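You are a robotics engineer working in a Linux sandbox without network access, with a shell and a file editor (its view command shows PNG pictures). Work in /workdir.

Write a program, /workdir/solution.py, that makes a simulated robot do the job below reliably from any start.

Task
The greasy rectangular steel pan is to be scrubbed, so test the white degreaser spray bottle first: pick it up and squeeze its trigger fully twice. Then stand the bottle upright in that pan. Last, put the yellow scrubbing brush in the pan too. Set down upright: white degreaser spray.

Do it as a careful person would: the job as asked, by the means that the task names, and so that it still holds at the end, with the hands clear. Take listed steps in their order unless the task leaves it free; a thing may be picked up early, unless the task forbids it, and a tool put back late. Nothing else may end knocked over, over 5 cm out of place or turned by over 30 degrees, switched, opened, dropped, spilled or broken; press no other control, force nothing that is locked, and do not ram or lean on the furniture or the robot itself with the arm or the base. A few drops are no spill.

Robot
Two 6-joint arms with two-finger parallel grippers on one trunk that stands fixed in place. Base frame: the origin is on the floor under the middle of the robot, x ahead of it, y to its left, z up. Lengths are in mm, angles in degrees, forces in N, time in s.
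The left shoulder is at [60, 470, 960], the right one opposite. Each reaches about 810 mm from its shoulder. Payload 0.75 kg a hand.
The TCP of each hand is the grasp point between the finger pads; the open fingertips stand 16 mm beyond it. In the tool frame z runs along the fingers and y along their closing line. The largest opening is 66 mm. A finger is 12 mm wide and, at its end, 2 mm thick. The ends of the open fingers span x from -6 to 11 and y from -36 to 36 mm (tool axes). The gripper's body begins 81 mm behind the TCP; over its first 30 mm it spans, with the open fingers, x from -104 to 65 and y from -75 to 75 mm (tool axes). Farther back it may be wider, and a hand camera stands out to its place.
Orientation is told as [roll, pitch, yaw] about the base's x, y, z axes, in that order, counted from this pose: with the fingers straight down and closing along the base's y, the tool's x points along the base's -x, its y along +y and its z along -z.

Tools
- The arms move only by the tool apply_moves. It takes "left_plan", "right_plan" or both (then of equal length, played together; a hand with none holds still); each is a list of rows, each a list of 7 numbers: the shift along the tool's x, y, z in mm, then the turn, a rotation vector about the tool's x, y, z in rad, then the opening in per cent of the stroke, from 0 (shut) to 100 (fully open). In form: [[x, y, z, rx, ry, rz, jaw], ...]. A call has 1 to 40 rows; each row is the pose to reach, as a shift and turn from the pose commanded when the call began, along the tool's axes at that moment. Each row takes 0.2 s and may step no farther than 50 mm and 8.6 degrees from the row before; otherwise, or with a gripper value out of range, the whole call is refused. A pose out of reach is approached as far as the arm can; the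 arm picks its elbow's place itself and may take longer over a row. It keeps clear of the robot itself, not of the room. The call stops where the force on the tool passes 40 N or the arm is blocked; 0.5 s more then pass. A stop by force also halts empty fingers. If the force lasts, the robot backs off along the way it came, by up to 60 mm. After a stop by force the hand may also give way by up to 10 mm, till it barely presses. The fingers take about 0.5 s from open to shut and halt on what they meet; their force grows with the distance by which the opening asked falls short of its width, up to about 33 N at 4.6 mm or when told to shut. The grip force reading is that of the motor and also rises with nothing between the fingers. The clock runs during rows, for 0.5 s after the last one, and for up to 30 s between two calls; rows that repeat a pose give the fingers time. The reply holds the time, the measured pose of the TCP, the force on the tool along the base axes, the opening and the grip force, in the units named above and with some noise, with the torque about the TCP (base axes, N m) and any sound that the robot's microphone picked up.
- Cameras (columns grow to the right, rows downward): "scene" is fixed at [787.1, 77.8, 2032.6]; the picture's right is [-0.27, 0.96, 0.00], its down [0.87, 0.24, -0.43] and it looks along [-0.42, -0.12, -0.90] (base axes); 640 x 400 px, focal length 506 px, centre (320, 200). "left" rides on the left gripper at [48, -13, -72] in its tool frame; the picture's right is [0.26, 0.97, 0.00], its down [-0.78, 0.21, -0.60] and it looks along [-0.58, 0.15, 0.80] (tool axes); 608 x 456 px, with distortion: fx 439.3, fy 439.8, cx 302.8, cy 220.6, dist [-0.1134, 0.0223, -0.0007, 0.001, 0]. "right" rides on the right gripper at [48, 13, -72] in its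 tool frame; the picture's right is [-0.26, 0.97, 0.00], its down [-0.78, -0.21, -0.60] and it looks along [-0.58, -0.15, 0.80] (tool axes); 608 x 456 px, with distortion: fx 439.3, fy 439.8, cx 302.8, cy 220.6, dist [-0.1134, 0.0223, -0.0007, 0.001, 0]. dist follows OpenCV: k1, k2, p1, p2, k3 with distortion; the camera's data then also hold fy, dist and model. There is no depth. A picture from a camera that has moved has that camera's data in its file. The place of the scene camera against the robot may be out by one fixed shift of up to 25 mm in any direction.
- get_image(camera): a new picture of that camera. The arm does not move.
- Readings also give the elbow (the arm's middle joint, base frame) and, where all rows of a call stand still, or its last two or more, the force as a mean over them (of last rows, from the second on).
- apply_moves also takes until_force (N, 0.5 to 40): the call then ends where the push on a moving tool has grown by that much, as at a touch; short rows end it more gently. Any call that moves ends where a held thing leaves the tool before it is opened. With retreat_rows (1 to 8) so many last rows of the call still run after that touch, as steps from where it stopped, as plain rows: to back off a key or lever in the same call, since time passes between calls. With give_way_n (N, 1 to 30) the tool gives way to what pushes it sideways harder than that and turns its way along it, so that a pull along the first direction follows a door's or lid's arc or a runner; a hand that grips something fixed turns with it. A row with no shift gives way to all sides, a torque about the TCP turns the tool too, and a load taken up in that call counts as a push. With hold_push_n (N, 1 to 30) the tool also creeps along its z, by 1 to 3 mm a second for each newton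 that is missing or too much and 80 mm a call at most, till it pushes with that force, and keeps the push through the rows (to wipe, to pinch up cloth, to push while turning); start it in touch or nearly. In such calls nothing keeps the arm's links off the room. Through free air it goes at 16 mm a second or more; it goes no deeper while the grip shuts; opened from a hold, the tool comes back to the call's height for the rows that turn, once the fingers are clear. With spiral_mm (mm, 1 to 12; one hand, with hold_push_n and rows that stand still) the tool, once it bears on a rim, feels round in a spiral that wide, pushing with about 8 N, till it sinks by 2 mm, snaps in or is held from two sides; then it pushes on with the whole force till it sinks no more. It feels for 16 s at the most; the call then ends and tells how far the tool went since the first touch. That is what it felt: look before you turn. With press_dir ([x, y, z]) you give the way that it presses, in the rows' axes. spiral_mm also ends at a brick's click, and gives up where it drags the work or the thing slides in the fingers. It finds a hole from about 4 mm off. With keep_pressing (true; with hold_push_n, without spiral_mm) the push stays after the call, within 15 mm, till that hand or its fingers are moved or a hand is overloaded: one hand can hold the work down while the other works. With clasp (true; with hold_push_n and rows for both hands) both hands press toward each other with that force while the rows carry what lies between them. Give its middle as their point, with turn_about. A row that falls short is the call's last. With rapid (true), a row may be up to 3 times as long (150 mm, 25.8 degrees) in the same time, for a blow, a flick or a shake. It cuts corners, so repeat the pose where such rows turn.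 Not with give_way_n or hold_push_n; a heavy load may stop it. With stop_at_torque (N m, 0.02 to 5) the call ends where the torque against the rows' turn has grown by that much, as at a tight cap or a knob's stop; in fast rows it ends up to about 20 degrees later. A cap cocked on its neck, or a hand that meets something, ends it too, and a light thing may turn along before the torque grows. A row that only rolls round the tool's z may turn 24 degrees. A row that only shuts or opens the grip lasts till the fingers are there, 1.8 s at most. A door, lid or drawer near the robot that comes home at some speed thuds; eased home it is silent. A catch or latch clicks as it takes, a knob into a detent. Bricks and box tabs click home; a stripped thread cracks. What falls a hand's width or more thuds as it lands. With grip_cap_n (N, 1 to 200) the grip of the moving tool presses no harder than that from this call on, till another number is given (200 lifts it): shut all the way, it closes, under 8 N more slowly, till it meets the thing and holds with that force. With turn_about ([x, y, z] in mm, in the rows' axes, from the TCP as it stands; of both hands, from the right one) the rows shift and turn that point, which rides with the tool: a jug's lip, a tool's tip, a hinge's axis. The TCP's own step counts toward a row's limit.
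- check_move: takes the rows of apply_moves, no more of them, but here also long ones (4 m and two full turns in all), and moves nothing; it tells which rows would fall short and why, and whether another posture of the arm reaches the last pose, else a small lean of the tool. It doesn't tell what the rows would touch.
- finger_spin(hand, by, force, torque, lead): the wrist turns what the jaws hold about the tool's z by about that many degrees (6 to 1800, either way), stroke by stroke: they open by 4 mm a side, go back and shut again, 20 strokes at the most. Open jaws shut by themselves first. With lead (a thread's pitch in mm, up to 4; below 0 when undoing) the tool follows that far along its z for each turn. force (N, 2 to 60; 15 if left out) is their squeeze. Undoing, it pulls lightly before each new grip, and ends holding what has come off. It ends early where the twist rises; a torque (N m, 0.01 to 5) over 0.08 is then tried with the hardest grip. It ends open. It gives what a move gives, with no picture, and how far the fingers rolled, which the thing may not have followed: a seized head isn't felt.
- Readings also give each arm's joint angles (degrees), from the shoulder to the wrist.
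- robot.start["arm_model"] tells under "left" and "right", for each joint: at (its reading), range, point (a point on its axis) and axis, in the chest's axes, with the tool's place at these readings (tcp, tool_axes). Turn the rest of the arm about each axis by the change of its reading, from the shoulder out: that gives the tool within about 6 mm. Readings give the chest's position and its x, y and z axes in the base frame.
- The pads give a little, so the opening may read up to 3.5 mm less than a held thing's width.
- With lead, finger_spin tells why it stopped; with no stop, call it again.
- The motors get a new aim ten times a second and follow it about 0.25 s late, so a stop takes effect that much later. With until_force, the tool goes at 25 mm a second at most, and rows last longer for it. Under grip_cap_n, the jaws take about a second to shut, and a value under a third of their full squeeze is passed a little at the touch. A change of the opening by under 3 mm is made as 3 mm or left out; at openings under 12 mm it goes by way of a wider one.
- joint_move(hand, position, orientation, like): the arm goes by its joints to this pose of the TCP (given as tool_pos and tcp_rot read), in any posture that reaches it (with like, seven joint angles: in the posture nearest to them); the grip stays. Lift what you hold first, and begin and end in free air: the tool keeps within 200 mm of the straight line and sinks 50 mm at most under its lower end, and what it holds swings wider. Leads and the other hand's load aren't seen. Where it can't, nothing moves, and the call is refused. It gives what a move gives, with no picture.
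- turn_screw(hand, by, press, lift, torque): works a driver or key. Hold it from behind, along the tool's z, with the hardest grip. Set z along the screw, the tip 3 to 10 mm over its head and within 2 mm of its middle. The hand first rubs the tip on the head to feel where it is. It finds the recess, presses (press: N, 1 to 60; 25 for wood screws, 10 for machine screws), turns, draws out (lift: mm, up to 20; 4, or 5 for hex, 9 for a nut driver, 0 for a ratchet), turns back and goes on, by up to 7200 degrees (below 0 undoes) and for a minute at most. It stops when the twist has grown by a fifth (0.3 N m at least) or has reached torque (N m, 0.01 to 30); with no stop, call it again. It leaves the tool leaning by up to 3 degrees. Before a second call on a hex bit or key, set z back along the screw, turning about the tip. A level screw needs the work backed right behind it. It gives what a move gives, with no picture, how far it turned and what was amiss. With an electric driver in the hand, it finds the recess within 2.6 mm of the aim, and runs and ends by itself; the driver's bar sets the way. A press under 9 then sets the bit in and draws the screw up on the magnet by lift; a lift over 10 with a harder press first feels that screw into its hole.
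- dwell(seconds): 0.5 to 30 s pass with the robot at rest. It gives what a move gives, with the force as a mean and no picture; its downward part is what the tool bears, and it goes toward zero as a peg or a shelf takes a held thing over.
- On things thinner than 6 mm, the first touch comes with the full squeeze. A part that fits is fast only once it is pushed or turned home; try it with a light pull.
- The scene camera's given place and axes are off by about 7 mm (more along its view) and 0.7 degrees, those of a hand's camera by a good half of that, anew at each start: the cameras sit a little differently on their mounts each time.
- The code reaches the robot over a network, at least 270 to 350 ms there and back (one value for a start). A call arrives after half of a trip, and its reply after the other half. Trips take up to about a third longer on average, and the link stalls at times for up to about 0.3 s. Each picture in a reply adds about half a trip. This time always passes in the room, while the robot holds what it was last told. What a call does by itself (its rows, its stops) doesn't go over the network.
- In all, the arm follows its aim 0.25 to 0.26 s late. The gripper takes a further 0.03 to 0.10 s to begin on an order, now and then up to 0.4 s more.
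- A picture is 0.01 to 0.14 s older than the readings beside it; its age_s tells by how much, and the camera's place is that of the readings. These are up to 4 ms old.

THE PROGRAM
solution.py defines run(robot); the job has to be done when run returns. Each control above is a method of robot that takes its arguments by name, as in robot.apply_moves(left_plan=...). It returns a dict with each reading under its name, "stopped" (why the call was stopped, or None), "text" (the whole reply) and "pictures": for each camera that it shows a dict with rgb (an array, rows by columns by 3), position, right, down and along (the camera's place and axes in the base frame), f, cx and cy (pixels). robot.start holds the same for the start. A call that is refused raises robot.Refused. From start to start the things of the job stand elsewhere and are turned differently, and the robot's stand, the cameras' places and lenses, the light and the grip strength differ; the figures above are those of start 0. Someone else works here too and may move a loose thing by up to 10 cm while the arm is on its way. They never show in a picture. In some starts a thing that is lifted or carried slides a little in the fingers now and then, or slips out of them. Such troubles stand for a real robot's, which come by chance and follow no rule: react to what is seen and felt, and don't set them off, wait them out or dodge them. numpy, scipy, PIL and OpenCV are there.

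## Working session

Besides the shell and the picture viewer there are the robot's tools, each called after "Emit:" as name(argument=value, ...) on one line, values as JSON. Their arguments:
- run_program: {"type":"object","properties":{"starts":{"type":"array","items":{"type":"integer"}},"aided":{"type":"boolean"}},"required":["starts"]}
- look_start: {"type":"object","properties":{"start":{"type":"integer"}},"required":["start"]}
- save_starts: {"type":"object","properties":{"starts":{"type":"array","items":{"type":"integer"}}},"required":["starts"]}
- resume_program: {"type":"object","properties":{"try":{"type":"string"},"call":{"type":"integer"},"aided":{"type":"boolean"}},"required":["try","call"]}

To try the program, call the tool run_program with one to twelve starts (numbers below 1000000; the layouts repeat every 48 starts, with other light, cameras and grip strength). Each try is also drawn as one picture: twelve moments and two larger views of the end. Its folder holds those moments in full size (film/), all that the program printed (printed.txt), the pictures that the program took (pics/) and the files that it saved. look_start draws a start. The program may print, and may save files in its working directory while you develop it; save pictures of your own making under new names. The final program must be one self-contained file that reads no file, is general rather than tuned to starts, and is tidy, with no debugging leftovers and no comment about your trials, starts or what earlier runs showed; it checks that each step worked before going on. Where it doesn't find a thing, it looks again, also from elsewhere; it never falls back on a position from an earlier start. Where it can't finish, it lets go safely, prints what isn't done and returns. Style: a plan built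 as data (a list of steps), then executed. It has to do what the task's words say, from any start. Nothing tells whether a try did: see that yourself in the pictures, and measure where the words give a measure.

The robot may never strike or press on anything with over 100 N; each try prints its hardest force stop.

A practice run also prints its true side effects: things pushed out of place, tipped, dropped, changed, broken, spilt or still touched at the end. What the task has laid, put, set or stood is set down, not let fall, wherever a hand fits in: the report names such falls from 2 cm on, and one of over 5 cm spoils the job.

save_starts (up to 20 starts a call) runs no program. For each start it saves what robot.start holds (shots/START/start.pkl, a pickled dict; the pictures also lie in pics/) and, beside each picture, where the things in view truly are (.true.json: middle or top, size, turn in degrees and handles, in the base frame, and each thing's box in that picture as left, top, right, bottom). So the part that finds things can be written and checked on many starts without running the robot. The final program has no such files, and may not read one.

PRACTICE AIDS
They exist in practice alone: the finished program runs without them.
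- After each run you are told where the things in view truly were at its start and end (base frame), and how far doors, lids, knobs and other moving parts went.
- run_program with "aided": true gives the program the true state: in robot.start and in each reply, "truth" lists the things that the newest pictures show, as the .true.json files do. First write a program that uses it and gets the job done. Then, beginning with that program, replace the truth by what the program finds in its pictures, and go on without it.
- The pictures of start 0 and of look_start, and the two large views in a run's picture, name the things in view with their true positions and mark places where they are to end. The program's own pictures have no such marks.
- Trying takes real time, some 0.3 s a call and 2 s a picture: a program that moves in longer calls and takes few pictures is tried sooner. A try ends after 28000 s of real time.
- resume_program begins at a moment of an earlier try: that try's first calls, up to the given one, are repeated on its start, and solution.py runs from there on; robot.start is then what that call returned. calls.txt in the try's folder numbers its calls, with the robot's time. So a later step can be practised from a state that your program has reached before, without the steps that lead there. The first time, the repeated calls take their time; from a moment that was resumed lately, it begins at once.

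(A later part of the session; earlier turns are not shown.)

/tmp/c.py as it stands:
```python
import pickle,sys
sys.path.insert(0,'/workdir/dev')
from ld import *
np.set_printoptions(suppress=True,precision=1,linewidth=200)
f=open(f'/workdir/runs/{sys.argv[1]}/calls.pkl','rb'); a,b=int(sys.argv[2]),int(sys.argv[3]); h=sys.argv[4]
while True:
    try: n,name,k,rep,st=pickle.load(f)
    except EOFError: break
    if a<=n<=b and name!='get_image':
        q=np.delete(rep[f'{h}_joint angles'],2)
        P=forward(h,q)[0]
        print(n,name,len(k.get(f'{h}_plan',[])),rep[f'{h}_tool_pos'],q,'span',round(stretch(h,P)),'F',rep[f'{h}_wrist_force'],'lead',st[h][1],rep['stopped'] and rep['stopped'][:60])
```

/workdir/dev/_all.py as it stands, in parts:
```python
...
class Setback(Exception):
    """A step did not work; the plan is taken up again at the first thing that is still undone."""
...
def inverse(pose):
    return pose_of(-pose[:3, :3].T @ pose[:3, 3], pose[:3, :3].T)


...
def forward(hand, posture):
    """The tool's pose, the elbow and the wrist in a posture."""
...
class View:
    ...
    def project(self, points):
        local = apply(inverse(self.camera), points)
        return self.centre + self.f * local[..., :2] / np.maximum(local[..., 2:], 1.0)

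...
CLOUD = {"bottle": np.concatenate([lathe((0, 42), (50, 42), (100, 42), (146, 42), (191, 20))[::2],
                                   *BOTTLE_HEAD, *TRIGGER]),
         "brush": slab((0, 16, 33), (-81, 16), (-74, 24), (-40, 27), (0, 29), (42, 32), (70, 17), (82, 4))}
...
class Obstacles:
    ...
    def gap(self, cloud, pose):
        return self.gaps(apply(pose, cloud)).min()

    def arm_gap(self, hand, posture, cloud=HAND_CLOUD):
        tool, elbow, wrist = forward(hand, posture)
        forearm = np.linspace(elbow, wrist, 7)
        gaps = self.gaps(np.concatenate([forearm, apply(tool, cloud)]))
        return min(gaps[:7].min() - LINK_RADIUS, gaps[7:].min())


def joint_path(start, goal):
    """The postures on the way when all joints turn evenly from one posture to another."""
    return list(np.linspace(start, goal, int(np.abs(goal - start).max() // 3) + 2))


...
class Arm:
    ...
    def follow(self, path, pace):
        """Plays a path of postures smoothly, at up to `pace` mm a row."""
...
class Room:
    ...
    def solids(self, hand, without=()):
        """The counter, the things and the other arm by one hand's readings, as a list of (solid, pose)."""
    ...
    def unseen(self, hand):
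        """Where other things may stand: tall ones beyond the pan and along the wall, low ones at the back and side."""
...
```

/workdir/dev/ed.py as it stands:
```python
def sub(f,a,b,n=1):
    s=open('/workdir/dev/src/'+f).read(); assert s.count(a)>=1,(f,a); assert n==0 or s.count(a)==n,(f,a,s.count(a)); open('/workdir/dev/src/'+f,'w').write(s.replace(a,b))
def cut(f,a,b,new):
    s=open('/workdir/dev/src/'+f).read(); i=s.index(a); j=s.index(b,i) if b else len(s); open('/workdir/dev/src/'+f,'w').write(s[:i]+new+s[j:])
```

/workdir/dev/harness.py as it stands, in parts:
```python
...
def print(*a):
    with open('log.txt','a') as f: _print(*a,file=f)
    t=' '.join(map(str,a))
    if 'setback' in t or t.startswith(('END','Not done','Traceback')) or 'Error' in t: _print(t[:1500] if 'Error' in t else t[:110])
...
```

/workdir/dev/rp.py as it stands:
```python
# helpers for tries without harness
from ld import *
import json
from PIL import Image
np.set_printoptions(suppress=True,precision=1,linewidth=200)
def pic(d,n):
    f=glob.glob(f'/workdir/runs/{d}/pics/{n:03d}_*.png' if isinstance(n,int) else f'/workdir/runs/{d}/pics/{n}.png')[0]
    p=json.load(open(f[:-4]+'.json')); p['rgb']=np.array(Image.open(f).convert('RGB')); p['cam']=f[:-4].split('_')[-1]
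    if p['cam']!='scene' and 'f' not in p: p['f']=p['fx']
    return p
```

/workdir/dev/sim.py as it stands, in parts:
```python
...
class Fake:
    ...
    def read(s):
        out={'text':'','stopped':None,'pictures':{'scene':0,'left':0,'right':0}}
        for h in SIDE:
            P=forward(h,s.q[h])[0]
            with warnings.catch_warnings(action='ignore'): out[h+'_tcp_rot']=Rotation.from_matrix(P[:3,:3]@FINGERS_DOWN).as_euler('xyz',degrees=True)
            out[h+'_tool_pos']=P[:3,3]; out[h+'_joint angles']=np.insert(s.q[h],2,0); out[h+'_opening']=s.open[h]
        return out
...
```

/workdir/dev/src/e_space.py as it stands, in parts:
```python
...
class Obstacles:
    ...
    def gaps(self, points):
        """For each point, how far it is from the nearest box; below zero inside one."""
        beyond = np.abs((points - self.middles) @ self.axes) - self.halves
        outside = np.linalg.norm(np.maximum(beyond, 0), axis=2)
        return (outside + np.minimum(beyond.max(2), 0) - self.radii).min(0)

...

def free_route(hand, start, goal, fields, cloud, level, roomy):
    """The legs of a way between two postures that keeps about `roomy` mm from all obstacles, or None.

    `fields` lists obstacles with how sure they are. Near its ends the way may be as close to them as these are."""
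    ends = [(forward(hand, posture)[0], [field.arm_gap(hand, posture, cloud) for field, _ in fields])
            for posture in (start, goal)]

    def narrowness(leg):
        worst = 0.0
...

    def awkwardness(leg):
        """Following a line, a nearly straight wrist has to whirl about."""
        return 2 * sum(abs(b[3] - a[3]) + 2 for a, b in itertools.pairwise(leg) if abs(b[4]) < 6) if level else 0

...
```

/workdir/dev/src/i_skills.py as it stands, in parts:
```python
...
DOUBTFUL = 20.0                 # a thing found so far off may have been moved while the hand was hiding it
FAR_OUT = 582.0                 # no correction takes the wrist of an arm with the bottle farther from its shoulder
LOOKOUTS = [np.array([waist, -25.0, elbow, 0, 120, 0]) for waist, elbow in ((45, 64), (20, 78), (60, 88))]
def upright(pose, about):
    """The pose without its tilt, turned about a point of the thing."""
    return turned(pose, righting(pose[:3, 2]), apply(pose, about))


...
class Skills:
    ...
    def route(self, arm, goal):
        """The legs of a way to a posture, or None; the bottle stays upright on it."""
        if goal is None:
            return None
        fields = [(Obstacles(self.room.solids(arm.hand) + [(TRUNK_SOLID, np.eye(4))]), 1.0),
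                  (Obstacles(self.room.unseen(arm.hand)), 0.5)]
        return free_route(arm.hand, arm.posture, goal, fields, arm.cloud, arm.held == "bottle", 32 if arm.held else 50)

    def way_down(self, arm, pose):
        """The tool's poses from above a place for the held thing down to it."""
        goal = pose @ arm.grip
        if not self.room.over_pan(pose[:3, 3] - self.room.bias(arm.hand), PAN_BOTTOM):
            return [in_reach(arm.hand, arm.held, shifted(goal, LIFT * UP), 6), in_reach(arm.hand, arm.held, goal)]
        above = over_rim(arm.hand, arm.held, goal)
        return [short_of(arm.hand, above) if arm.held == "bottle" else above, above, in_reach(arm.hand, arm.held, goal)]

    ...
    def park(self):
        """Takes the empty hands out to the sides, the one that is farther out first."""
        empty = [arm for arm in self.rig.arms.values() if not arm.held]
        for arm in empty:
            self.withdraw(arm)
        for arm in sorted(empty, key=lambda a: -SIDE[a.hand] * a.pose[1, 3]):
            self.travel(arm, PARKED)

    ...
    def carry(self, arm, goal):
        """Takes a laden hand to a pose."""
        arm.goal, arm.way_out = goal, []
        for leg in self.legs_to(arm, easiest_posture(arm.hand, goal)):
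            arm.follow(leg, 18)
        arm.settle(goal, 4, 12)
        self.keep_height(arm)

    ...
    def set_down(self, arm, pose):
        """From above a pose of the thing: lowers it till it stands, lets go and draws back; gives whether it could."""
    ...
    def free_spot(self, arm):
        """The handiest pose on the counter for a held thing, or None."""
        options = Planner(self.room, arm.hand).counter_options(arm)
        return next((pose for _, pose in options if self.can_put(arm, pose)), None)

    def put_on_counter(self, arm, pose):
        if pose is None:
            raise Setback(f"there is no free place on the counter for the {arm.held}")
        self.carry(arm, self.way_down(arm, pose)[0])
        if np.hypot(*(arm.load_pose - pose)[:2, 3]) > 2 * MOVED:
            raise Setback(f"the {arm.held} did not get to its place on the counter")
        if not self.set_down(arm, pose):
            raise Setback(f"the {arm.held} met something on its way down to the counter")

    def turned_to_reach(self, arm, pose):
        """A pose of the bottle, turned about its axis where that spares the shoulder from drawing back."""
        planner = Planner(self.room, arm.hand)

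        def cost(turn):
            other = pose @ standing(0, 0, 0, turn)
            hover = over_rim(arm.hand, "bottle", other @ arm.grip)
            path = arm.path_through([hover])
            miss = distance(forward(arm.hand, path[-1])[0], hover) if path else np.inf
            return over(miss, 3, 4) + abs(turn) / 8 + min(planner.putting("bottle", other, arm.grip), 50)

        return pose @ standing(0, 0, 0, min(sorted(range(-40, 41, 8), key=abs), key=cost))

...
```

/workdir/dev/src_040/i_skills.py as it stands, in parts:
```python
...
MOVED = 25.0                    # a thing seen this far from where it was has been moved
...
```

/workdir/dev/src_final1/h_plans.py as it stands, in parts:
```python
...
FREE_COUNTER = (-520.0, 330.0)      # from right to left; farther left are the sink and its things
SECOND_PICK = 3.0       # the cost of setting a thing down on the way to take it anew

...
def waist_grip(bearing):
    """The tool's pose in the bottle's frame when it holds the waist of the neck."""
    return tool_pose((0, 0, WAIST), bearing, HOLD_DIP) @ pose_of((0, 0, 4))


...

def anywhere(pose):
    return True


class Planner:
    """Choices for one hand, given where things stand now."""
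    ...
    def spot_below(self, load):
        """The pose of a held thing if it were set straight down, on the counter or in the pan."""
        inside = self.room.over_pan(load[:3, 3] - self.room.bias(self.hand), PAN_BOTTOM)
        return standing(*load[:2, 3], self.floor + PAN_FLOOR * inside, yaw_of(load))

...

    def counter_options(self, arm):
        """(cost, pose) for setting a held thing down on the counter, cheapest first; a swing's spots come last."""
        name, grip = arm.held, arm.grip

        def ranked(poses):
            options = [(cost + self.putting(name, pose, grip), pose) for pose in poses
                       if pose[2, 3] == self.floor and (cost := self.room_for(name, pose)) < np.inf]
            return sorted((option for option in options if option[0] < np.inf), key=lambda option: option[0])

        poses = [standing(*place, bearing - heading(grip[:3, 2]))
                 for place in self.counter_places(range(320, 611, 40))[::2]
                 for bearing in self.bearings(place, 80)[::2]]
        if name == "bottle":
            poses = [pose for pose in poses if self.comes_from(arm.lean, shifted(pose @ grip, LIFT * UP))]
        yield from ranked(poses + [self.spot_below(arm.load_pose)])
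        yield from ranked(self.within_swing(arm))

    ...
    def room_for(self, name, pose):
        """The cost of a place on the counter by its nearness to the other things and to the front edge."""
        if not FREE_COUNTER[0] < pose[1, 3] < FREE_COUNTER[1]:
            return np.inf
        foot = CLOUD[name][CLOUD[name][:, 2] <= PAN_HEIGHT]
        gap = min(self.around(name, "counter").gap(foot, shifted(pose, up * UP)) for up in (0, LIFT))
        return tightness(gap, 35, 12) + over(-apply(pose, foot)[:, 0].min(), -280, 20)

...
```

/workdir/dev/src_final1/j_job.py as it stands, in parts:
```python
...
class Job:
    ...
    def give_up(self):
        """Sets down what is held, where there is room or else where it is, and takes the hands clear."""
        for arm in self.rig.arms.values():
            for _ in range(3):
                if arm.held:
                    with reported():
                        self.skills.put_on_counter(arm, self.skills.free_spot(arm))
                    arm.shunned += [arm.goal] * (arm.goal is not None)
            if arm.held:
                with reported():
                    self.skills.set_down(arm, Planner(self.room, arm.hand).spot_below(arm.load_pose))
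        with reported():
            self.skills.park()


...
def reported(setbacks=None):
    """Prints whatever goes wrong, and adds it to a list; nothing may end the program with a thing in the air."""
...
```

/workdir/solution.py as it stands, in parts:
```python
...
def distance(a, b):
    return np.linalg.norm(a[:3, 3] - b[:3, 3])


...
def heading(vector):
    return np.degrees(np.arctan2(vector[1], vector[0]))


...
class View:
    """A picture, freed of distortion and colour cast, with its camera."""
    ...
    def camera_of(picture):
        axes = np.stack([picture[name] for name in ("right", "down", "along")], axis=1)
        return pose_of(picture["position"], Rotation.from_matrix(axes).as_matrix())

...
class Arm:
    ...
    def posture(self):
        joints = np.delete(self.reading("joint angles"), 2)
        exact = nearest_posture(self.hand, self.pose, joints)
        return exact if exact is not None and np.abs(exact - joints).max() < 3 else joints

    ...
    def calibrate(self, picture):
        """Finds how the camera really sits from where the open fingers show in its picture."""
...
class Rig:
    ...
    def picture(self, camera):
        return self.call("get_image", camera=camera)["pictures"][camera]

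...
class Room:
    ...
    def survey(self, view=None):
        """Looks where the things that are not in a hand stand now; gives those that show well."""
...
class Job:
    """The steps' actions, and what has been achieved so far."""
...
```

```bash
cd /workdir/dev; python - <<'E'
from ed import *
sub('h_plans.py','''    def counter_options(self, arm):''','''    def roomiest_swing(self, arm):
        """The posture, by a free turn of the waist alone, that has the held thing over the most open spot."""
        around, cloud = Obstacles(self.room.solids(self.hand, ("counter",))), CLOUD[arm.held]

        def swung_by(swing):
            return arm.posture + (swing, 0, 0, 0, 0, 0)

        def is_free(swing):
            return around.arm_gap(self.hand, swung_by(swing), arm.cloud) > 5

        def openness(swing):
            spot = self.spot_below(forward(self.hand, swung_by(swing))[0] @ inverse(arm.grip))
            x, y = spot[:2, 3]
            return min(around.gap(cloud, spot), self.unseen.gap(cloud, spot), x - FRONT_OF_COUNTER,
                       y - FREE_COUNTER[0], FREE_COUNTER[1] - y, 40) - 0.1 * abs(swing)

        swings = [0] + [swing for step in (-1, 1) for swing in itertools.takewhile(is_free, range(step, 90 * step, step))]
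        return swung_by(max(swings, key=openness))

    def counter_options(self, arm):''')
sub('h_plans.py','SECOND_PICK = 3.0 ','FRONT_OF_COUNTER = 280.0            # things are set down behind this line\nSECOND_PICK = 3.0 ')
sub('h_plans.py','[:, 0].min(), -280, 20)','[:, 0].min(), -FRONT_OF_COUNTER, 20)')
cut('i_skills.py','    def put_on_counter(self, arm, pose):','    def turned_to_reach','''    def put_aside(self, arm, pose):
        """Sets the held thing down at a pose on the counter; with none, where a turn of the waist finds most room."""
        if pose is None:
            planner = Planner(self.room, arm.hand)
            arm.follow(joint_path(arm.posture, planner.roomiest_swing(arm)), 18)
            pose = planner.spot_below(arm.load_pose)
        else:
            self.carry(arm, self.way_down(arm, pose)[0])
        if np.hypot(*(arm.load_pose - pose)[:2, 3]) > 2 * MOVED:
            raise Setback(f"the {arm.held} did not get to its place on the counter")
        if not self.set_down(arm, pose):
            raise Setback(f"the {arm.held} met something on its way down")

''')
cut('j_job.py','        """Sets down what is held, where there is room or else where it is','        with reported():\n            self.skills.park()','''        """Sets down what is held, at a free place or else near where it is, and takes the hands clear."""
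        for arm in self.rig.arms.values():
            for attempt in range(5):
                if arm.held:
                    with reported():
                        self.skills.put_aside(arm, self.skills.free_spot(arm) if attempt < 3 else None)
                    arm.shunned += [arm.goal] * (arm.goal is not None)
''')
import re
for f in ('j_job.py',):
    s=open('src/'+f).read().replace('put_on_counter','put_aside'); open('src/'+f,'w').write(s)
sub('i_skills.py','FAR_OUT = 582.0                 # no correction takes the wrist of an arm with the bottle farther from its shoulder','FAR_OUT = 582.0                 # a place for the bottle is chosen anew if it turns out to stretch the arm beyond this')
E
python lint.py | grep -v shadows; grep -n "put_on_counter\|put_aside" src/*.py; sed -n '/def give_up/,/^@dataclass/p' src/j_job.py; grep -n "COUNTER =" src/*.py
```

```text
unused in anywhere {'pose'}
once []
long [1531] lines 2330
src/i_skills.py:255:    def put_aside(self, arm, pose):
src/j_job.py:58:        self.skills.put_aside(arm, pose)
src/j_job.py:121:            self.skills.put_aside(arm, self.skills.free_spot(arm))
src/j_job.py:124:            (self.skills.put_in_pan if in_pan else self.skills.put_aside)(arm, pose)
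src/j_job.py:151:                        self.skills.put_aside(arm, self.skills.free_spot(arm) if attempt < 3 else None)
    def give_up(self):
        """Sets down what is held, at a free place or else near where it is, and takes the hands clear."""
        for arm in self.rig.arms.values():
            for attempt in range(5):
                if arm.held:
                    with reported():
                        self.skills.put_aside(arm, self.skills.free_spot(arm) if attempt < 3 else None)
                    arm.shunned += [arm.goal] * (arm.goal is not None)
        with reported():
            self.skills.park()


@dataclass(frozen=True)
src/c_shapes.py:5:COUNTER = 855.0
src/h_plans.py:10:FREE_COUNTER = (-520.0, 330.0)      # from right to left; farther left are the sink and its things
src/h_plans.py:11:FRONT_OF_COUNTER = 280.0            # things are set down behind this line
```

```bash
cd /workdir/dev; python - <<'E'
from ed import *
sub('h_plans.py','''        swings = [0] + [swing for step in (-1, 1) for swing in itertools.takewhile(is_free, range(step, 90 * step, step))]
        return swung_by(max(swings, key=openness))''','''        swings = [swing for step in (-1, 1) for swing in itertools.takewhile(is_free, range(step, 90 * step, step))]
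        return swung_by(max([0, *swings], key=openness))''')
E
python lint.py | grep -v shadows; ./mk.sh final; cat >> ../solution.py <<'E'

_init=Job.__init__
def _i(job,robot):
    _init(job,robot); rig=job.rig
    for h,a in rig.arms.items():
        p=rig.picture(h); a.mount=inverse(a.pose)@View.camera_of(p)
        if h=='left': a.calibrate(p)
    arm=rig.arms['right']; arm.jaw=0.0; arm.held='bottle'
    arm.grip=arm.fresh=waist_grip(int(heading(arm.pose[:3,2])-192))
    job.room.biases['right']=np.array([-2.,10,-10])
    job.room.survey(); job.squeezes=2; job.begun=True
    print(arm.posture.round(1), {k:v[:3,3].round() for k,v in job.room.poses.items()})
Job.__init__=_i
E
```

```text
unused in anywhere {'pose'}
once []
long [] lines 2330
```

Emit:
resume_program(try="055_start9006", call=99, aided=true)

```text
start 9006: the program ran to its end; ended at 1219 s after 329 calls; force stops 0; side effects: gastro pan was pushed out of place; gastro pan is still touched; picture: runs/063_start9006/film.png
truly, at the start (base frame, mm): white degreaser spray middle [597.0, -184.0, 1010.0], turned -33.0 degrees; degreaser trigger middle [568.0, -166.0, 1120.0], turned to -0.0 degrees (shut 0.0, open 22.0); gastro pan top [428.0, 98.0, 859.0], turned 82.0 degrees; scrubbing brush middle [451.0, -401.0, 897.0], turned 68.0 degrees; steam pan middle [428.0, 98.0, 905.0], turned 82.0 degrees; sponge middle [700.0, 505.0, 871.0]
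truly, at the end (base frame, mm): white degreaser spray middle [61.0, 263.0, 994.0], turned 21.0 degrees; degreaser trigger middle [18.0, 251.0, 1100.0], turned to -0.0 degrees (shut 0.0, open 22.0); gastro pan top [166.0, 186.0, 850.0], turned 105.0 degrees; scrubbing brush middle [451.0, -401.0, 897.0], turned 68.0 degrees; steam pan middle [161.0, 186.0, 896.0], turned 105.0 degrees
truly, parts that move: degreaser trigger turns from 0 (shut) to 22 (open) degrees: -0 at the start, -0 to -0 on the way, -0 at the end; dish soap pump slides from 0 (shut) to 20 (open) mm: -0 at the start, -0 to -0 on the way, -0 at the end
[61.6 55.7 15.2 -5.1 21.8  5.3] {'pan': array([456.,  98., 855.]), 'brush': array([ 484., -397.,  855.])}
stand the bottle upright in the pan
  setback: a pose is out of the right arm's reach
stand the bottle upright in the pan
  setback: a pose is out of the right arm's reach
stand the bottle upright in the pan
pick up the bottle
  setback: the bottle has been moved
find the pan, the bottle and the brush
  setback: not seen: bottle
find the pan, the bottle and the brush
  setback: not seen: bottle
find the pan, the bottle and the brush
  setback: not seen: bottle
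find the pan, the bottle and the brush
  setback: not seen: bottle
find the pan, the bottle and the brush
  setback: not seen: bottle
find the pan, the bottle and the brush
  setback: not seen: bottle
find the pan, the bottle and the brush
  setback: not seen: bottle
find the pan, the bottle and the brush
  setback: not seen: bottle
find the pan, the bottle and the brush
  setback: not seen: bottle
find the pan, the bottle and the brush
  setback: not seen: bottle
Not done: find the pan, the bottle and the brush; pick up the bottle; stand the bottle upright in the pan; pick up the brush; put the brush in the pan; take the hands clear and look the work over
```

View /workdir/runs/063_start9006/film.png

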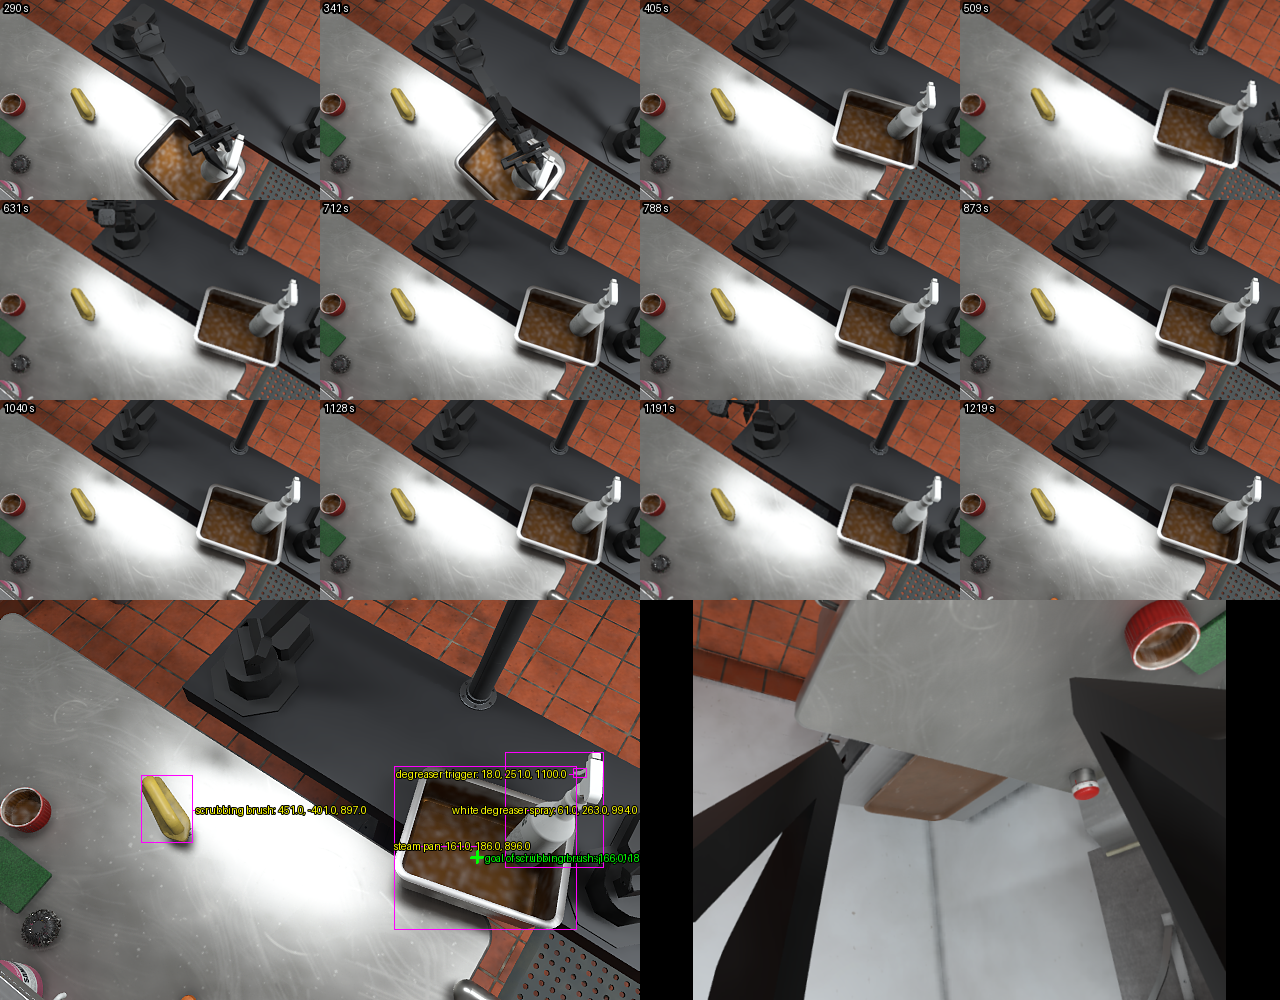

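```bash
cd /workdir/runs/063_start9006; sed -n 95,175p calls.txt | awk '{printf "%s:%s:%s  ", $1,$2,substr($4,1,5)}'; echo; ls pics | grep png | head -50 | tr '\n' ' '
```

```text
95:275.5:apply  96:283.2:apply  97:289.1:apply  98:289.6:get_i  99:294.7:apply  100:295.1:get_i  101:295.8:get_i  102:296.3:get_i  103:297.4:get_i  104:298.5:get_i  105:299.2:get_i  106:300.3:get_i  107:301.2:get_i  108:333.6:apply  109:336.0:apply  110:338.4:apply  111:340.9:apply  112:341.3:get_i  113:341.9:get_i  114:342.6:get_i  115:356.8:apply  116:358.8:apply  117:359.2:get_i  118:361.8:apply  119:364.1:apply  120:366.0:apply  121:367.9:apply  122:369.9:apply  123:371.7:apply  124:373.4:apply  125:375.0:apply  126:377.0:apply  127:378.7:apply  128:383.7:apply  129:388.0:joint  130:390.2:joint  131:392.3:joint  132:393.7:joint  133:394.1:get_i  134:397.3:joint  135:399.0:joint  136:400.8:joint  137:402.6:joint  138:402.9:get_i  139:404.7:get_i  140:407.6:joint  141:409.2:joint  142:410.8:joint  143:411.2:get_i  144:420.7:joint  145:421.1:get_i  146:427.1:joint  147:428.7:joint  148:429.0:get_i  149:435.3:joint  150:437.0:joint  151:438.6:joint  152:440.1:joint  153:441.8:joint  154:443.5:joint  155:445.1:joint  156:445.5:get_i  157:455.6:joint  158:456.1:get_i  159:466.2:joint  160:467.7:joint  161:468.1:get_i  162:474.4:joint  163:476.1:joint  164:477.8:joint  165:479.4:joint  166:479.8:get_i  167:481.7:get_i  168:483.4:get_i  169:486.5:joint  170:488.2:joint  171:489.8:joint  172:490.3:get_i  173:501.6:joint  174:502.1:get_i  175:509.0:joint  
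129_left.png 130_right.png 131_scene.png 132_scene.png 133_right.png 134_scene.png 135_scene.png 136_right.png 142_scene.png 143_scene.png 144_right.png 147_right.png 165_scene.png 170_scene.png 171_scene.png 175_left.png 177_left.png 181_left.png 189_right.png 192_right.png 195_right.png 200_scene.png 201_scene.png 202_scene.png 206_left.png 208_left.png 212_left.png 220_right.png 223_right.png 226_right.png 231_scene.png 232_scene.png 233_scene.png 237_left.png 239_left.png 242_left.png 251_right.png 253_right.png 256_right.png 262_scene.png 263_scene.png 264_scene.png 268_left.png 270_left.png 273_left.png 282_right.png 284_right.png 287_right.png 293_scene.png 294_scene.png 
```

```bash
cd /workdir/dev; cat > /tmp/e.py <<'E'
import sys; sys.path.insert(0,'/workdir/dev')
from rp import *
ims=[]
for d in ('055_start9006','055_start9016','055_start9026','055_start9046'):
    fs=sorted(glob.glob(f'/workdir/runs/{d}/pics/*_scene.png')); p=pic(d,os.path.basename(fs[1])[:-4]); v=View(p,View.camera_of(p))
    im=p['rgb'][:,:,::-1].copy()
    for x,c in ((220,(255,0,0)),(250,(0,255,0)),(280,(0,0,255))):
        for y in range(-700,500,20):
            u=v.project(np.array([x,y,855.])); cv2.circle(im,(int(u[0]),int(u[1])),1,c,-1)
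    for y in FREE_COUNTER:
        for x in range(220,800,20):
            u=v.project(np.array([x,y,855.])); cv2.circle(im,(int(u[0]),int(u[1])),1,(255,0,255),-1)
    ims.append(im)
cv2.imwrite('/workdir/dev/h.png',np.vstack([np.hstack(ims[:2]),np.hstack(ims[2:])]))
E
python /tmp/e.py; grep -n "def lathe" -A6 src/*.py
```

```text
src/c_shapes.py:13:def lathe(*rings):
src/c_shapes.py-14-    angles = np.linspace(0, 2 * np.pi, 28, endpoint=False)
src/c_shapes.py-15-    return np.array([(r * np.cos(a), r * np.sin(a), z) for z, r in rings for a in angles])
src/c_shapes.py-16-
src/c_shapes.py-17-
src/c_shapes.py-18-def plate(half_width, *corners):
src/c_shapes.py-19-    """An x-z polygon, thickened along y."""
```

View /workdir/dev/h.png

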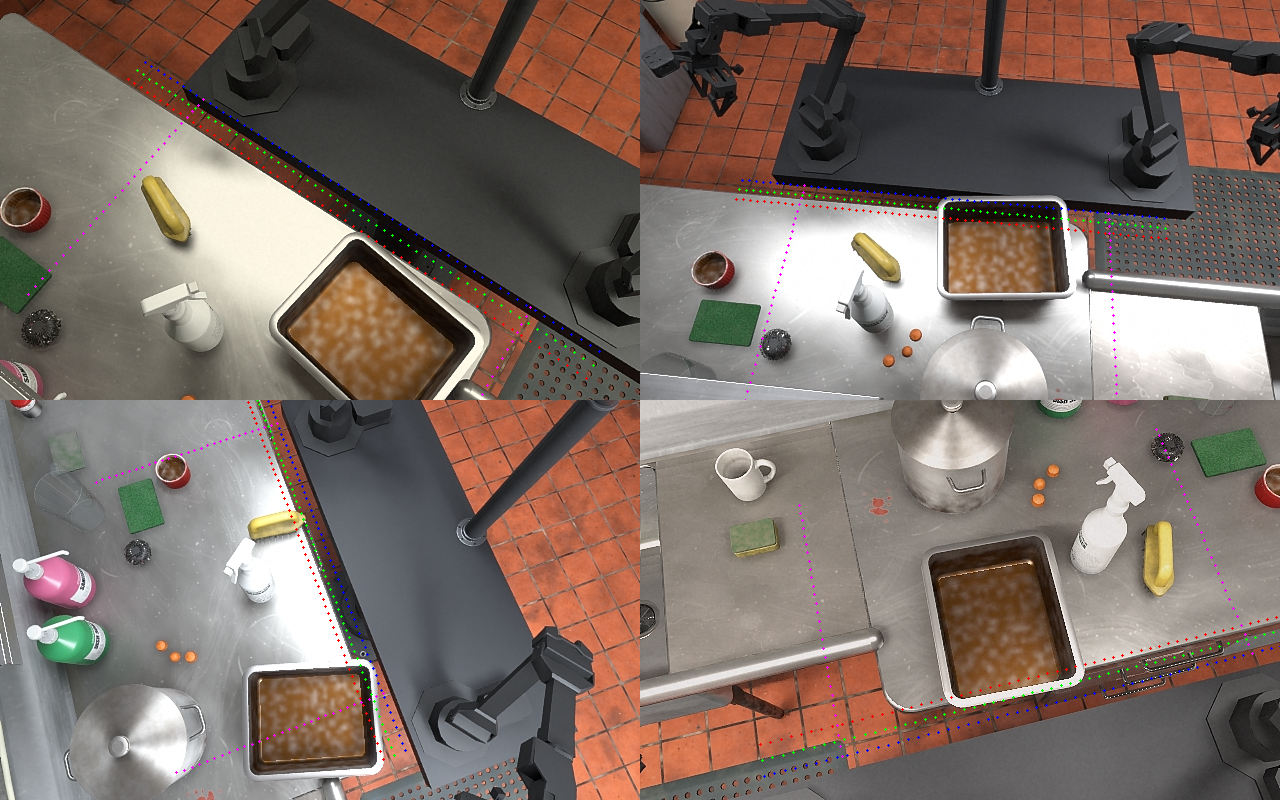

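```bash
cd /workdir/dev; python - <<'E'
from ed import *
sub('h_plans.py','''FREE_COUNTER = (-520.0, 330.0)      # from right to left; farther left are the sink and its things
FRONT_OF_COUNTER = 280.0            # things are set down behind this line
''','''FREE_COUNTER = np.array([[305.0, -520.0], [700.0, 160.0]])     # its corners; before it is the edge, left the sink
''')
sub('h_plans.py','[:, 0].min(), -FRONT_OF_COUNTER, 20)','[:, 0].min(), -280, 20)')
sub('h_plans.py','        if not FREE_COUNTER[0] < pose[1, 3] < FREE_COUNTER[1]:','        if within_counter(pose) < 0:')
sub('h_plans.py','''def anywhere(pose):''','''def within_counter(pose):
    """How far a place is inside the part of the counter where things may be set down."""
    return min(*(pose[:2, 3] - FREE_COUNTER[0]), *(FREE_COUNTER[1] - pose[:2, 3]))


def anywhere(pose):''')
sub('h_plans.py','''            x, y = spot[:2, 3]
            return min(around.gap(cloud, spot), self.unseen.gap(cloud, spot), x - FRONT_OF_COUNTER,
                       y - FREE_COUNTER[0], FREE_COUNTER[1] - y, 40) - 0.1 * abs(swing)''','''            from_edge = within_counter(spot) if spot[2, 3] == self.floor else np.inf
            return min(around.gap(cloud, spot), self.unseen.gap(cloud, spot), from_edge, 40) - 0.1 * abs(swing)''')
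cut('e_space.py','def free_route(hand, start, goal, fields, cloud, level, roomy):','    def awkwardness(leg):','''def free_route(hand, start, goal, fields, cloud, held):
    """The legs of a way between two postures that keeps well clear of all obstacles, or None.

    `fields` lists obstacles with how sure they are. Near its ends the way may be as close to them as these are,
    but it never drags a held thing through a sure one; the bottle stays upright."""
    level, roomy = held == "bottle", 32 if held else 50
    ends = [(forward(hand, posture)[0], [field.arm_gap(hand, posture, cloud) for field, _ in fields])
            for posture in (start, goal)]

    def narrowness(leg):
        worst = 0.0
        for posture in leg[len(leg) // 2:] + leg[:len(leg) // 2]:
            tool = forward(hand, posture)[0]
            for k, (field, sureness) in enumerate(fields):
                wanted = min(roomy, *(gaps[k] - 4 + 0.15 * distance(tool, end) for end, gaps in ends))
                gap = field.arm_gap(hand, posture, cloud)
                worst = max(worst, sureness * (wanted - gap))
                if worst > 0.7 * roomy or held and sureness == 1 and gap < min(wanted - 6, 0):
                    return np.inf
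        return 12 * max(worst - 2, 0)

''')
sub('i_skills.py','fields, arm.cloud, arm.held == "bottle", 32 if arm.held else 50)','fields, arm.cloud, arm.held)')
sub('i_skills.py','"""The legs of a way to a posture, or None; the bottle stays upright on it."""','"""The legs of a way to a posture, or None."""')
E
python lint.py | grep -v shadows; grep -n "FREE_COUNTER\|free_route" src/*.py *.py | grep -v _all
cat > tail_stuck.py <<'E'

_init=Job.__init__
def _i(job,robot):
    _init(job,robot); rig=job.rig
    for h,a in rig.arms.items():
        p=rig.picture(h); a.mount=inverse(a.pose)@View.camera_of(p)
        if h=='left': a.calibrate(p)
    arm=rig.arms['right']; arm.jaw=0.0; arm.held='bottle'
    arm.grip=arm.fresh=waist_grip(int(heading(arm.pose[:3,2])-192))
    job.room.biases['right']=np.array([-2.,10,-10])
    job.room.survey(); job.squeezes=2; job.begun=True
Job.__init__=_i
E
./mk.sh; cat tail_stuck.py >> ../solution.py
```

```text
unused in anywhere {'pose'}
once []
long [] lines 2336
src/e_space.py:156:def free_route(hand, start, goal, fields, cloud, held):
src/h_plans.py:10:FREE_COUNTER = np.array([[305.0, -520.0], [700.0, 160.0]])     # its corners; before it is the edge, left the sink
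src/h_plans.py:111:    return min(*(pose[:2, 3] - FREE_COUNTER[0]), *(FREE_COUNTER[1] - pose[:2, 3]))
src/i_skills.py:41:        return free_route(arm.hand, arm.posture, goal, fields, arm.cloud, arm.held)
```

Emit:
resume_program(try="055_start9006", call=99, aided=true)

```text
start 9006: the program ran to its end; ended at 685 s after 141 calls; force stops 5, the hardest at 51 N; side effects: degreaser tipped; gastro pan was pushed out of place; picture: runs/064_start9006/film.png
truly, at the start (base frame, mm): white degreaser spray middle [597.0, -184.0, 1010.0], turned -33.0 degrees; degreaser trigger middle [568.0, -166.0, 1120.0], turned to -0.0 degrees (shut 0.0, open 22.0); gastro pan top [428.0, 98.0, 859.0], turned 82.0 degrees; scrubbing brush middle [451.0, -401.0, 897.0], turned 68.0 degrees; steam pan middle [428.0, 98.0, 905.0], turned 82.0 degrees; sponge middle [700.0, 505.0, 871.0]
truly, at the end (base frame, mm): white degreaser spray middle [379.0, 62.0, 941.0], turned 46.0 degrees; degreaser trigger middle [431.0, -37.0, 969.0], turned to -0.0 degrees (shut 0.0, open 22.0); scrubbing brush middle [451.0, -401.0, 897.0], turned 68.0 degrees; steam pan middle [351.0, 116.0, 905.0], turned 96.0 degrees
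truly, parts that move: degreaser trigger turns from 0 (shut) to 22 (open) degrees: -0 at the start, -0 to -0 on the way, -0 at the end; dish soap pump slides from 0 (shut) to 20 (open) mm: -0 at the start, -0 to -0 on the way, -0 at the end; sanitiser pump slides from 0 (shut) to 20 (open) mm: -0 at the start, -0 to -0 on the way, -0 at the end
slide bottle 8 0
  setback: a pose is out of the right arm's reach
  setback: a pose is out of the right arm's reach
  setback: a move was stopped: stopped (right hand): the force on the tool passed its limit at 40 N (the readi
  setback: a move was stopped: stopped (right hand): the force on the tool passed its limit at 40 N (the readi
  setback: a move was stopped: stopped (right hand): the force on the tool passed its limit at 40 N (the readi
  setback: a move was stopped: stopped (right hand): the force on the tool passed its limit at 51 N (the readi
  setback: a move was stopped: stopped (right hand): the force on the tool passed its limit at 41 N (the readi
  setback: the right hand's camera doesn't see the bottle
  setback: the right hand's camera doesn't see the bottle
  setback: the right hand's camera doesn't see the bottle
  setback: the right hand's camera doesn't see the bottle
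  setback: the right hand's camera doesn't see the bottle
  setback: the right hand's camera doesn't see the bottle
  setback: the right hand's camera doesn't see the bottle
  setback: the right hand's camera doesn't see the bottle
Not done: pick up the bottle; stand the bottle upright in the pan; pick up the brush; put the brush in the pan
END calls 141 pics 46 t 684.6 cpu 174
```

```bash
cd /workdir/runs/064_start9006; head -42 log.txt | cut -c1-230; python /tmp/c.py 064_start9006 1 45 right | cut -c1-170
```

```text
   [3 t295] #3 survey brush [ 484. -397.  855.] 68 err [32.5  3.7] pan [456.  98. 855.] 83 err [28.   0.3]
stand the bottle upright in the pan
   [4 t295] #4 survey brush [ 483. -397.  855.] 68 err [32.3  3.9] pan [456.  98. 855.] 83 err [28.   0.3]
   [6 t295] SLIDE bottle grip [ -5.3  -7.8 217.5] turn 0 open 30.4 true [402.4 186.4 956. ] yaw -168 tilt 9 inpan [ 83.9  37.7 101. ]
  setback: a pose is out of the right arm's reach
   [7 t295] #7 survey brush [ 483. -397.  855.] 68 err [32.4  3.9] pan [456.  98. 855.] 83 err [28.   0.3]
stand the bottle upright in the pan
   [8 t295] #8 survey brush [ 483. -397.  855.] 68 err [32.2  4. ] pan [456.  98. 855.] 83 err [28.   0.3]
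  setback: a pose is out of the right arm's reach
   [15 t330] #10 survey brush [ 483. -397.  855.] 68 err [32.2  3.8] pan [456.  98. 855.] 83 err [28.   0.3]
stand the bottle upright in the pan
   [16 t330] #11 survey brush [ 483. -397.  855.] 68 err [32.3  3.7] pan [456.  98. 855.] 83 err [28.   0.3]
   [24 t359] touch 25.5 xy [15.9 24.8] open 29.8 true [435.5 173.8 856. ] yaw -173 tilt 10 inpan [76.1  3.2  1. ]
   [28 t366] TEXT apply_moves ["right hand out of reach, approached as far as the arm can: row 1 (row 1: the arm can't take that pose from this posture; short by 0.0 mm and 4.0 degrees)"]
pick up the brush
   [28 t368] pick right brush bearing 0 dip 60
   [28 t368] route right 2 legs
   [29 t368] TEXT joint_move ['stopped (right hand): the force on the tool passed its limit at 40 N (the readings are from after the stop); the commanded pose is now the measured one']
  setback: a move was stopped: stopped (right hand): the force on the tool passed its limit at 40 N (the readings are from after the stop); the commanded pose is now the measured one
   [29 t373] route right 2 legs
   [30 t373] TEXT joint_move ['stopped (right hand): the force on the tool passed its limit at 40 N (the readings are from after the stop); the commanded pose is now the measured one']
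  setback: a move was stopped: stopped (right hand): the force on the tool passed its limit at 40 N (the readings are from after the stop); the commanded pose is now the measured one
pick up the brush
   [30 t376] pick right brush bearing 0 dip 60
   [30 t376] route right 3 legs
   [31 t376] TEXT joint_move ['stopped (right hand): the force on the tool passed its limit at 40 N (the readings are from after the stop); the commanded pose is now the measured one']
  setback: a move was stopped: stopped (right hand): the force on the tool passed its limit at 40 N (the readings are from after the stop); the commanded pose is now the measured one
   [31 t380] route right 2 legs
   [32 t380] TEXT joint_move ['stopped (right hand): the force on the tool passed its limit at 51 N (the readings are from after the stop); the commanded pose is now the measured one']
  setback: a move was stopped: stopped (right hand): the force on the tool passed its limit at 51 N (the readings are from after the stop); the commanded pose is now the measured one
pick up the brush
   [32 t383] pick right brush bearing 0 dip 60
   [32 t383] route right 3 legs
   [33 t383] TEXT joint_move ['stopped (right hand): the force on the tool passed its limit at 41 N (the readings are from after the stop); the commanded pose is now the measured one']
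  setback: a move was stopped: stopped (right hand): the force on the tool passed its limit at 41 N (the readings are from after the stop); the commanded pose is now the measured one
   [33 t388] route right 2 legs
   [39 t396] #14 survey bottle [389. -83. 855.] 90 err [   5.6 -149.3] brush [ 482. -402.  855.] 68 err [31.3 -0.8] pan [377. 116. 855.] 96 err [26.  -0.2]
pick up the bottle
   [39 t396] pick right bottle bearing -10 dip -8
   [44 t408] #15 survey bottle [389. -83. 855.] 90 err [   5.6 -149.3] brush [ 482. -402.  855.] 68 err [31.1 -1.2] pan [377. 116. 855.] 96 err [26.  -0.1]
   [45 t408] #16 r bottle sc 0.38 seen 0.22 col 1.00 d [64.2 52.7 21.4] dyaw -6 tilt 0.6 tcp [-189.8   68.1  188.7]
   [46 t408] #17 r bottle sc 0.39 seen 0.25 col 1.00 d [57.2 57.3  0.7] dyaw 177 tilt 2.7 tcp [190.3 -70.4 208.5]
10 apply_moves 6 [467.6, 178.5, 1167.0] [58.4 55.9 15.5 -5.7 20.8  6. ] span 605 F [11.2, 23.7, -12.3] lead [-0.1 -2.7 -0.7 -0.  -0.6  0. ] None
11 apply_moves 7 [470.4, 182.5, 1155.9] [58.4 55.2 20.6 -9.1 14.3  9.3] span 604 F [11.8, 29.8, -4.1] lead [-0.  -2.8 -0.2 -0.2 -0.8  0.2] None
12 apply_moves 7 [468.0, 186.8, 1145.9] [ 58.7  54.2  25.8 -14.    8.3  14. ] span 601 F [3.4, 12.7, -6.4] lead [ 0.1 -2.8 -0.2 -0.2 -0.8  0.2] None
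13 apply_moves 13 [468.5, 184.3, 1147.5] [ 58.6  52.7  29.8 -31.1   4.   31.4] span 598 F [-0.4, -0.7, -1.2] lead [-0.  -2.8 -0.2 -0.2 -0.7  0.2] None
14 apply_moves 11 [473.2, 185.5, 1127.1] [ 58.5  54.   28.5 -20.6   7.9  21.1] span 599 F [0.5, 20.0, -9.6] lead [-0.1 -2.8 -1.2  0.2 -0.3 -0.2] None
18 apply_moves 4 [473.7, 184.9, 1126.1] [ 58.4  53.9  28.9 -20.7   7.9  21. ] span 599 F [2.5, 18.3, -9.0] lead [-0.1 -2.8 -1.2  0.2 -0.3 -0.2] None
19 apply_moves 40 [473.0, 187.4, 1105.1] [  58.7   53.7   34.9 -108.     3.3  108.6] span 593 F [5.9, 4.7, -14.3] lead [ 0.1 -2.8 -0.2 -0.2  0.6  0.2] None
20 apply_moves 6 [472.8, 187.8, 1098.9] [  58.7   53.7   35.7 -112.5    3.3  112.6] span 592 F [9.5, 6.4, -16.7] lead [ 0.1 -2.8 -0.2 -0.2  0.6  0.2] None
21 apply_moves 21 [471.2, 188.1, 1093.2] [  58.7   53.8   38.6 -157.8    7.7  158.2] span 589 F [18.7, 13.8, -6.7] lead [ 0.1 -2.8 -0.2 -0.2  0.8  0.2] None
22 apply_moves 5 [471.5, 186.4, 1091.9] [  58.8   53.6   39.8 -160.4    9.6  161. ] span 587 F [16.5, 17.2, -5.8] lead [ 0.1 -2.8 -0.2 -0.2  0.8  0.2] None
23 apply_moves 4 [470.6, 185.6, 1092.0] [  58.8   53.3   40.7 -161.6   10.6  162.2] span 586 F [21.1, 23.1, -2.6] lead [ 0.  -2.8 -0.2 -0.2  0.8  0.2] None
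25 apply_moves 4 [469.6, 185.9, 1092.4] [  58.8   53.1   41.2 -163.6   11.   164. ] span 585 F [8.8, 11.6, -1.8] lead [ 0.  -1.9  0.  -0.2  0.5  0.2] None
26 apply_moves 2 [470.5, 184.9, 1092.0] [  58.7   53.    41.3 -162.7   10.9  162.6] span 585 F [13.8, 15.2, -0.9] lead [ 0.  -1.9  0.  -0.2  0.5  0.2] None
27 apply_moves 9 [467.6, 182.0, 1093.5] [  58.8   52.4   44.2 -168.1   16.1  168.5] span 581 F [-1.5, 1.7, 16.7] lead [ 0.  -0.6  0.  -0.2  0.5  0.2] None
28 apply_moves 3 [467.1, 182.1, 1094.3] [  58.8   52.4   44.2 -168.7   16.3  169.1] span 581 F [-4.6, -6.6, -0.6] lead [ 0.  -0.6  0.  -0.2  0.5  0.2] None
29 joint_move 0 [466.1, 175.4, 1098.0] [  59.6   50.8   47.3 -159.7   19.7  158.7] span 576 F [-19.9, -25.3, -3.1] lead [ 0.1 -2.7  0.1  0.1  0.4 -0.2] stopped (right han
30 joint_move 0 [470.5, 165.0, 1102.0] [  60.8   50.8   48.3 -146.9   26.3  157.8] span 575 F [-11.9, -18.9, -5.3] lead [ 0.1 -2.7  0.1 -0.   0.3 -0.2] stopped (right han
31 joint_move 0 [474.7, 165.8, 1090.7] [  61.4   50.7   46.1 -126.3   21.9  135. ] span 578 F [0.3, -0.3, -1.4] lead [ 0.1 -2.8 -0.9  0.1 -0.3 -0.2] stopped (right hand):
32 joint_move 0 [362.9, 212.1, 1084.9] [  70.7   46.6   53.5 -128.1   22.6  135.9] span 565 F [-6.0, -19.4, 6.9] lead [ 0.1 -2.9  0.   0.1 -0.1 -0.2] stopped (right hand)
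33 joint_move 0 [348.1, 190.9, 1112.3] [  71.9   38.8   60.8 -118.    23.   125. ] span 550 F [-9.0, -19.9, 0.0] lead [ 0.1 -2.7  0.   0.1  0.4 -0.2] stopped (right hand)
34 joint_move 0 [333.5, 148.6, 1155.5] [  72.1   27.1   72.4 -117.    23.   124. ] span 522 F [9.2, 20.7, -1.0] lead [ 0.1 -2.7  0.   0.1  0.4 -0.2] None
35 joint_move 0 [554.4, -173.6, 1246.7] [ 44.    9.9  79.3 -87.7  40.8  92.7] span 502 F [13.9, 11.8, 2.8] lead [-0.1 -2.3  0.1  0.   0.2 -0.2] None
36 joint_move 0 [517.7, -489.6, 1255.7] [ 16.1  -7.2  86.  -58.4  58.9  61.7] span 482 F [14.8, 4.9, 7.0] lead [-0.1 -1.8  0.1 -0.   0.1 -0.2] None
37 joint_move 0 [346.1, -627.3, 1226.5] [-11.7 -24.7  93.2 -29.5  76.9  31. ] span 458 F [9.5, -1.5, 7.6] lead [-0.1 -1.2  0.1  0.1  0.1 -0.2] None
38 joint_move 0 [205.1, -592.0, 1203.9] [-39.8 -41.9  99.9  -0.2  94.9   0. ] span 434 F [6.8, -3.1, 9.9] lead [-0.1 -0.7  0.1  0.2  0.1 -0.2] None
40 joint_move 0 [351.8, -662.9, 1190.3] [-26.4 -30.3 108.5 -16.2  51.1   8.8] span 401 F [-1.2, -1.7, 7.4] lead [ 0.1  0.   0.1 -0.3 -0.5  0.2] None
41 joint_move 0 [497.0, -580.3, 1169.2] [-12.5 -18.6 116.9 -31.    7.4  16.4] span 366 F [0.2, 2.5, 6.2] lead [ 0.1 -0.1  0.  -0.2 -0.5  0.2] None
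42 joint_move 0 [521.8, -369.0, 1110.7] [  1.3  -6.9 125.6 -49.8 -36.4  27.8] span 329 F [1.8, -0.3, 6.9] lead [ 0.1 -0.1  0.1 -0.1 -0.5  0.2] None
43 joint_move 0 [365.2, -202.2, 1054.9] [ 15.    4.9 134.2 -65.8 -80.4  36.7] span 290 F [2.2, 1.2, 5.7] lead [ 0.1 -0.1  0.2 -0.  -0.5  0.2] None
```

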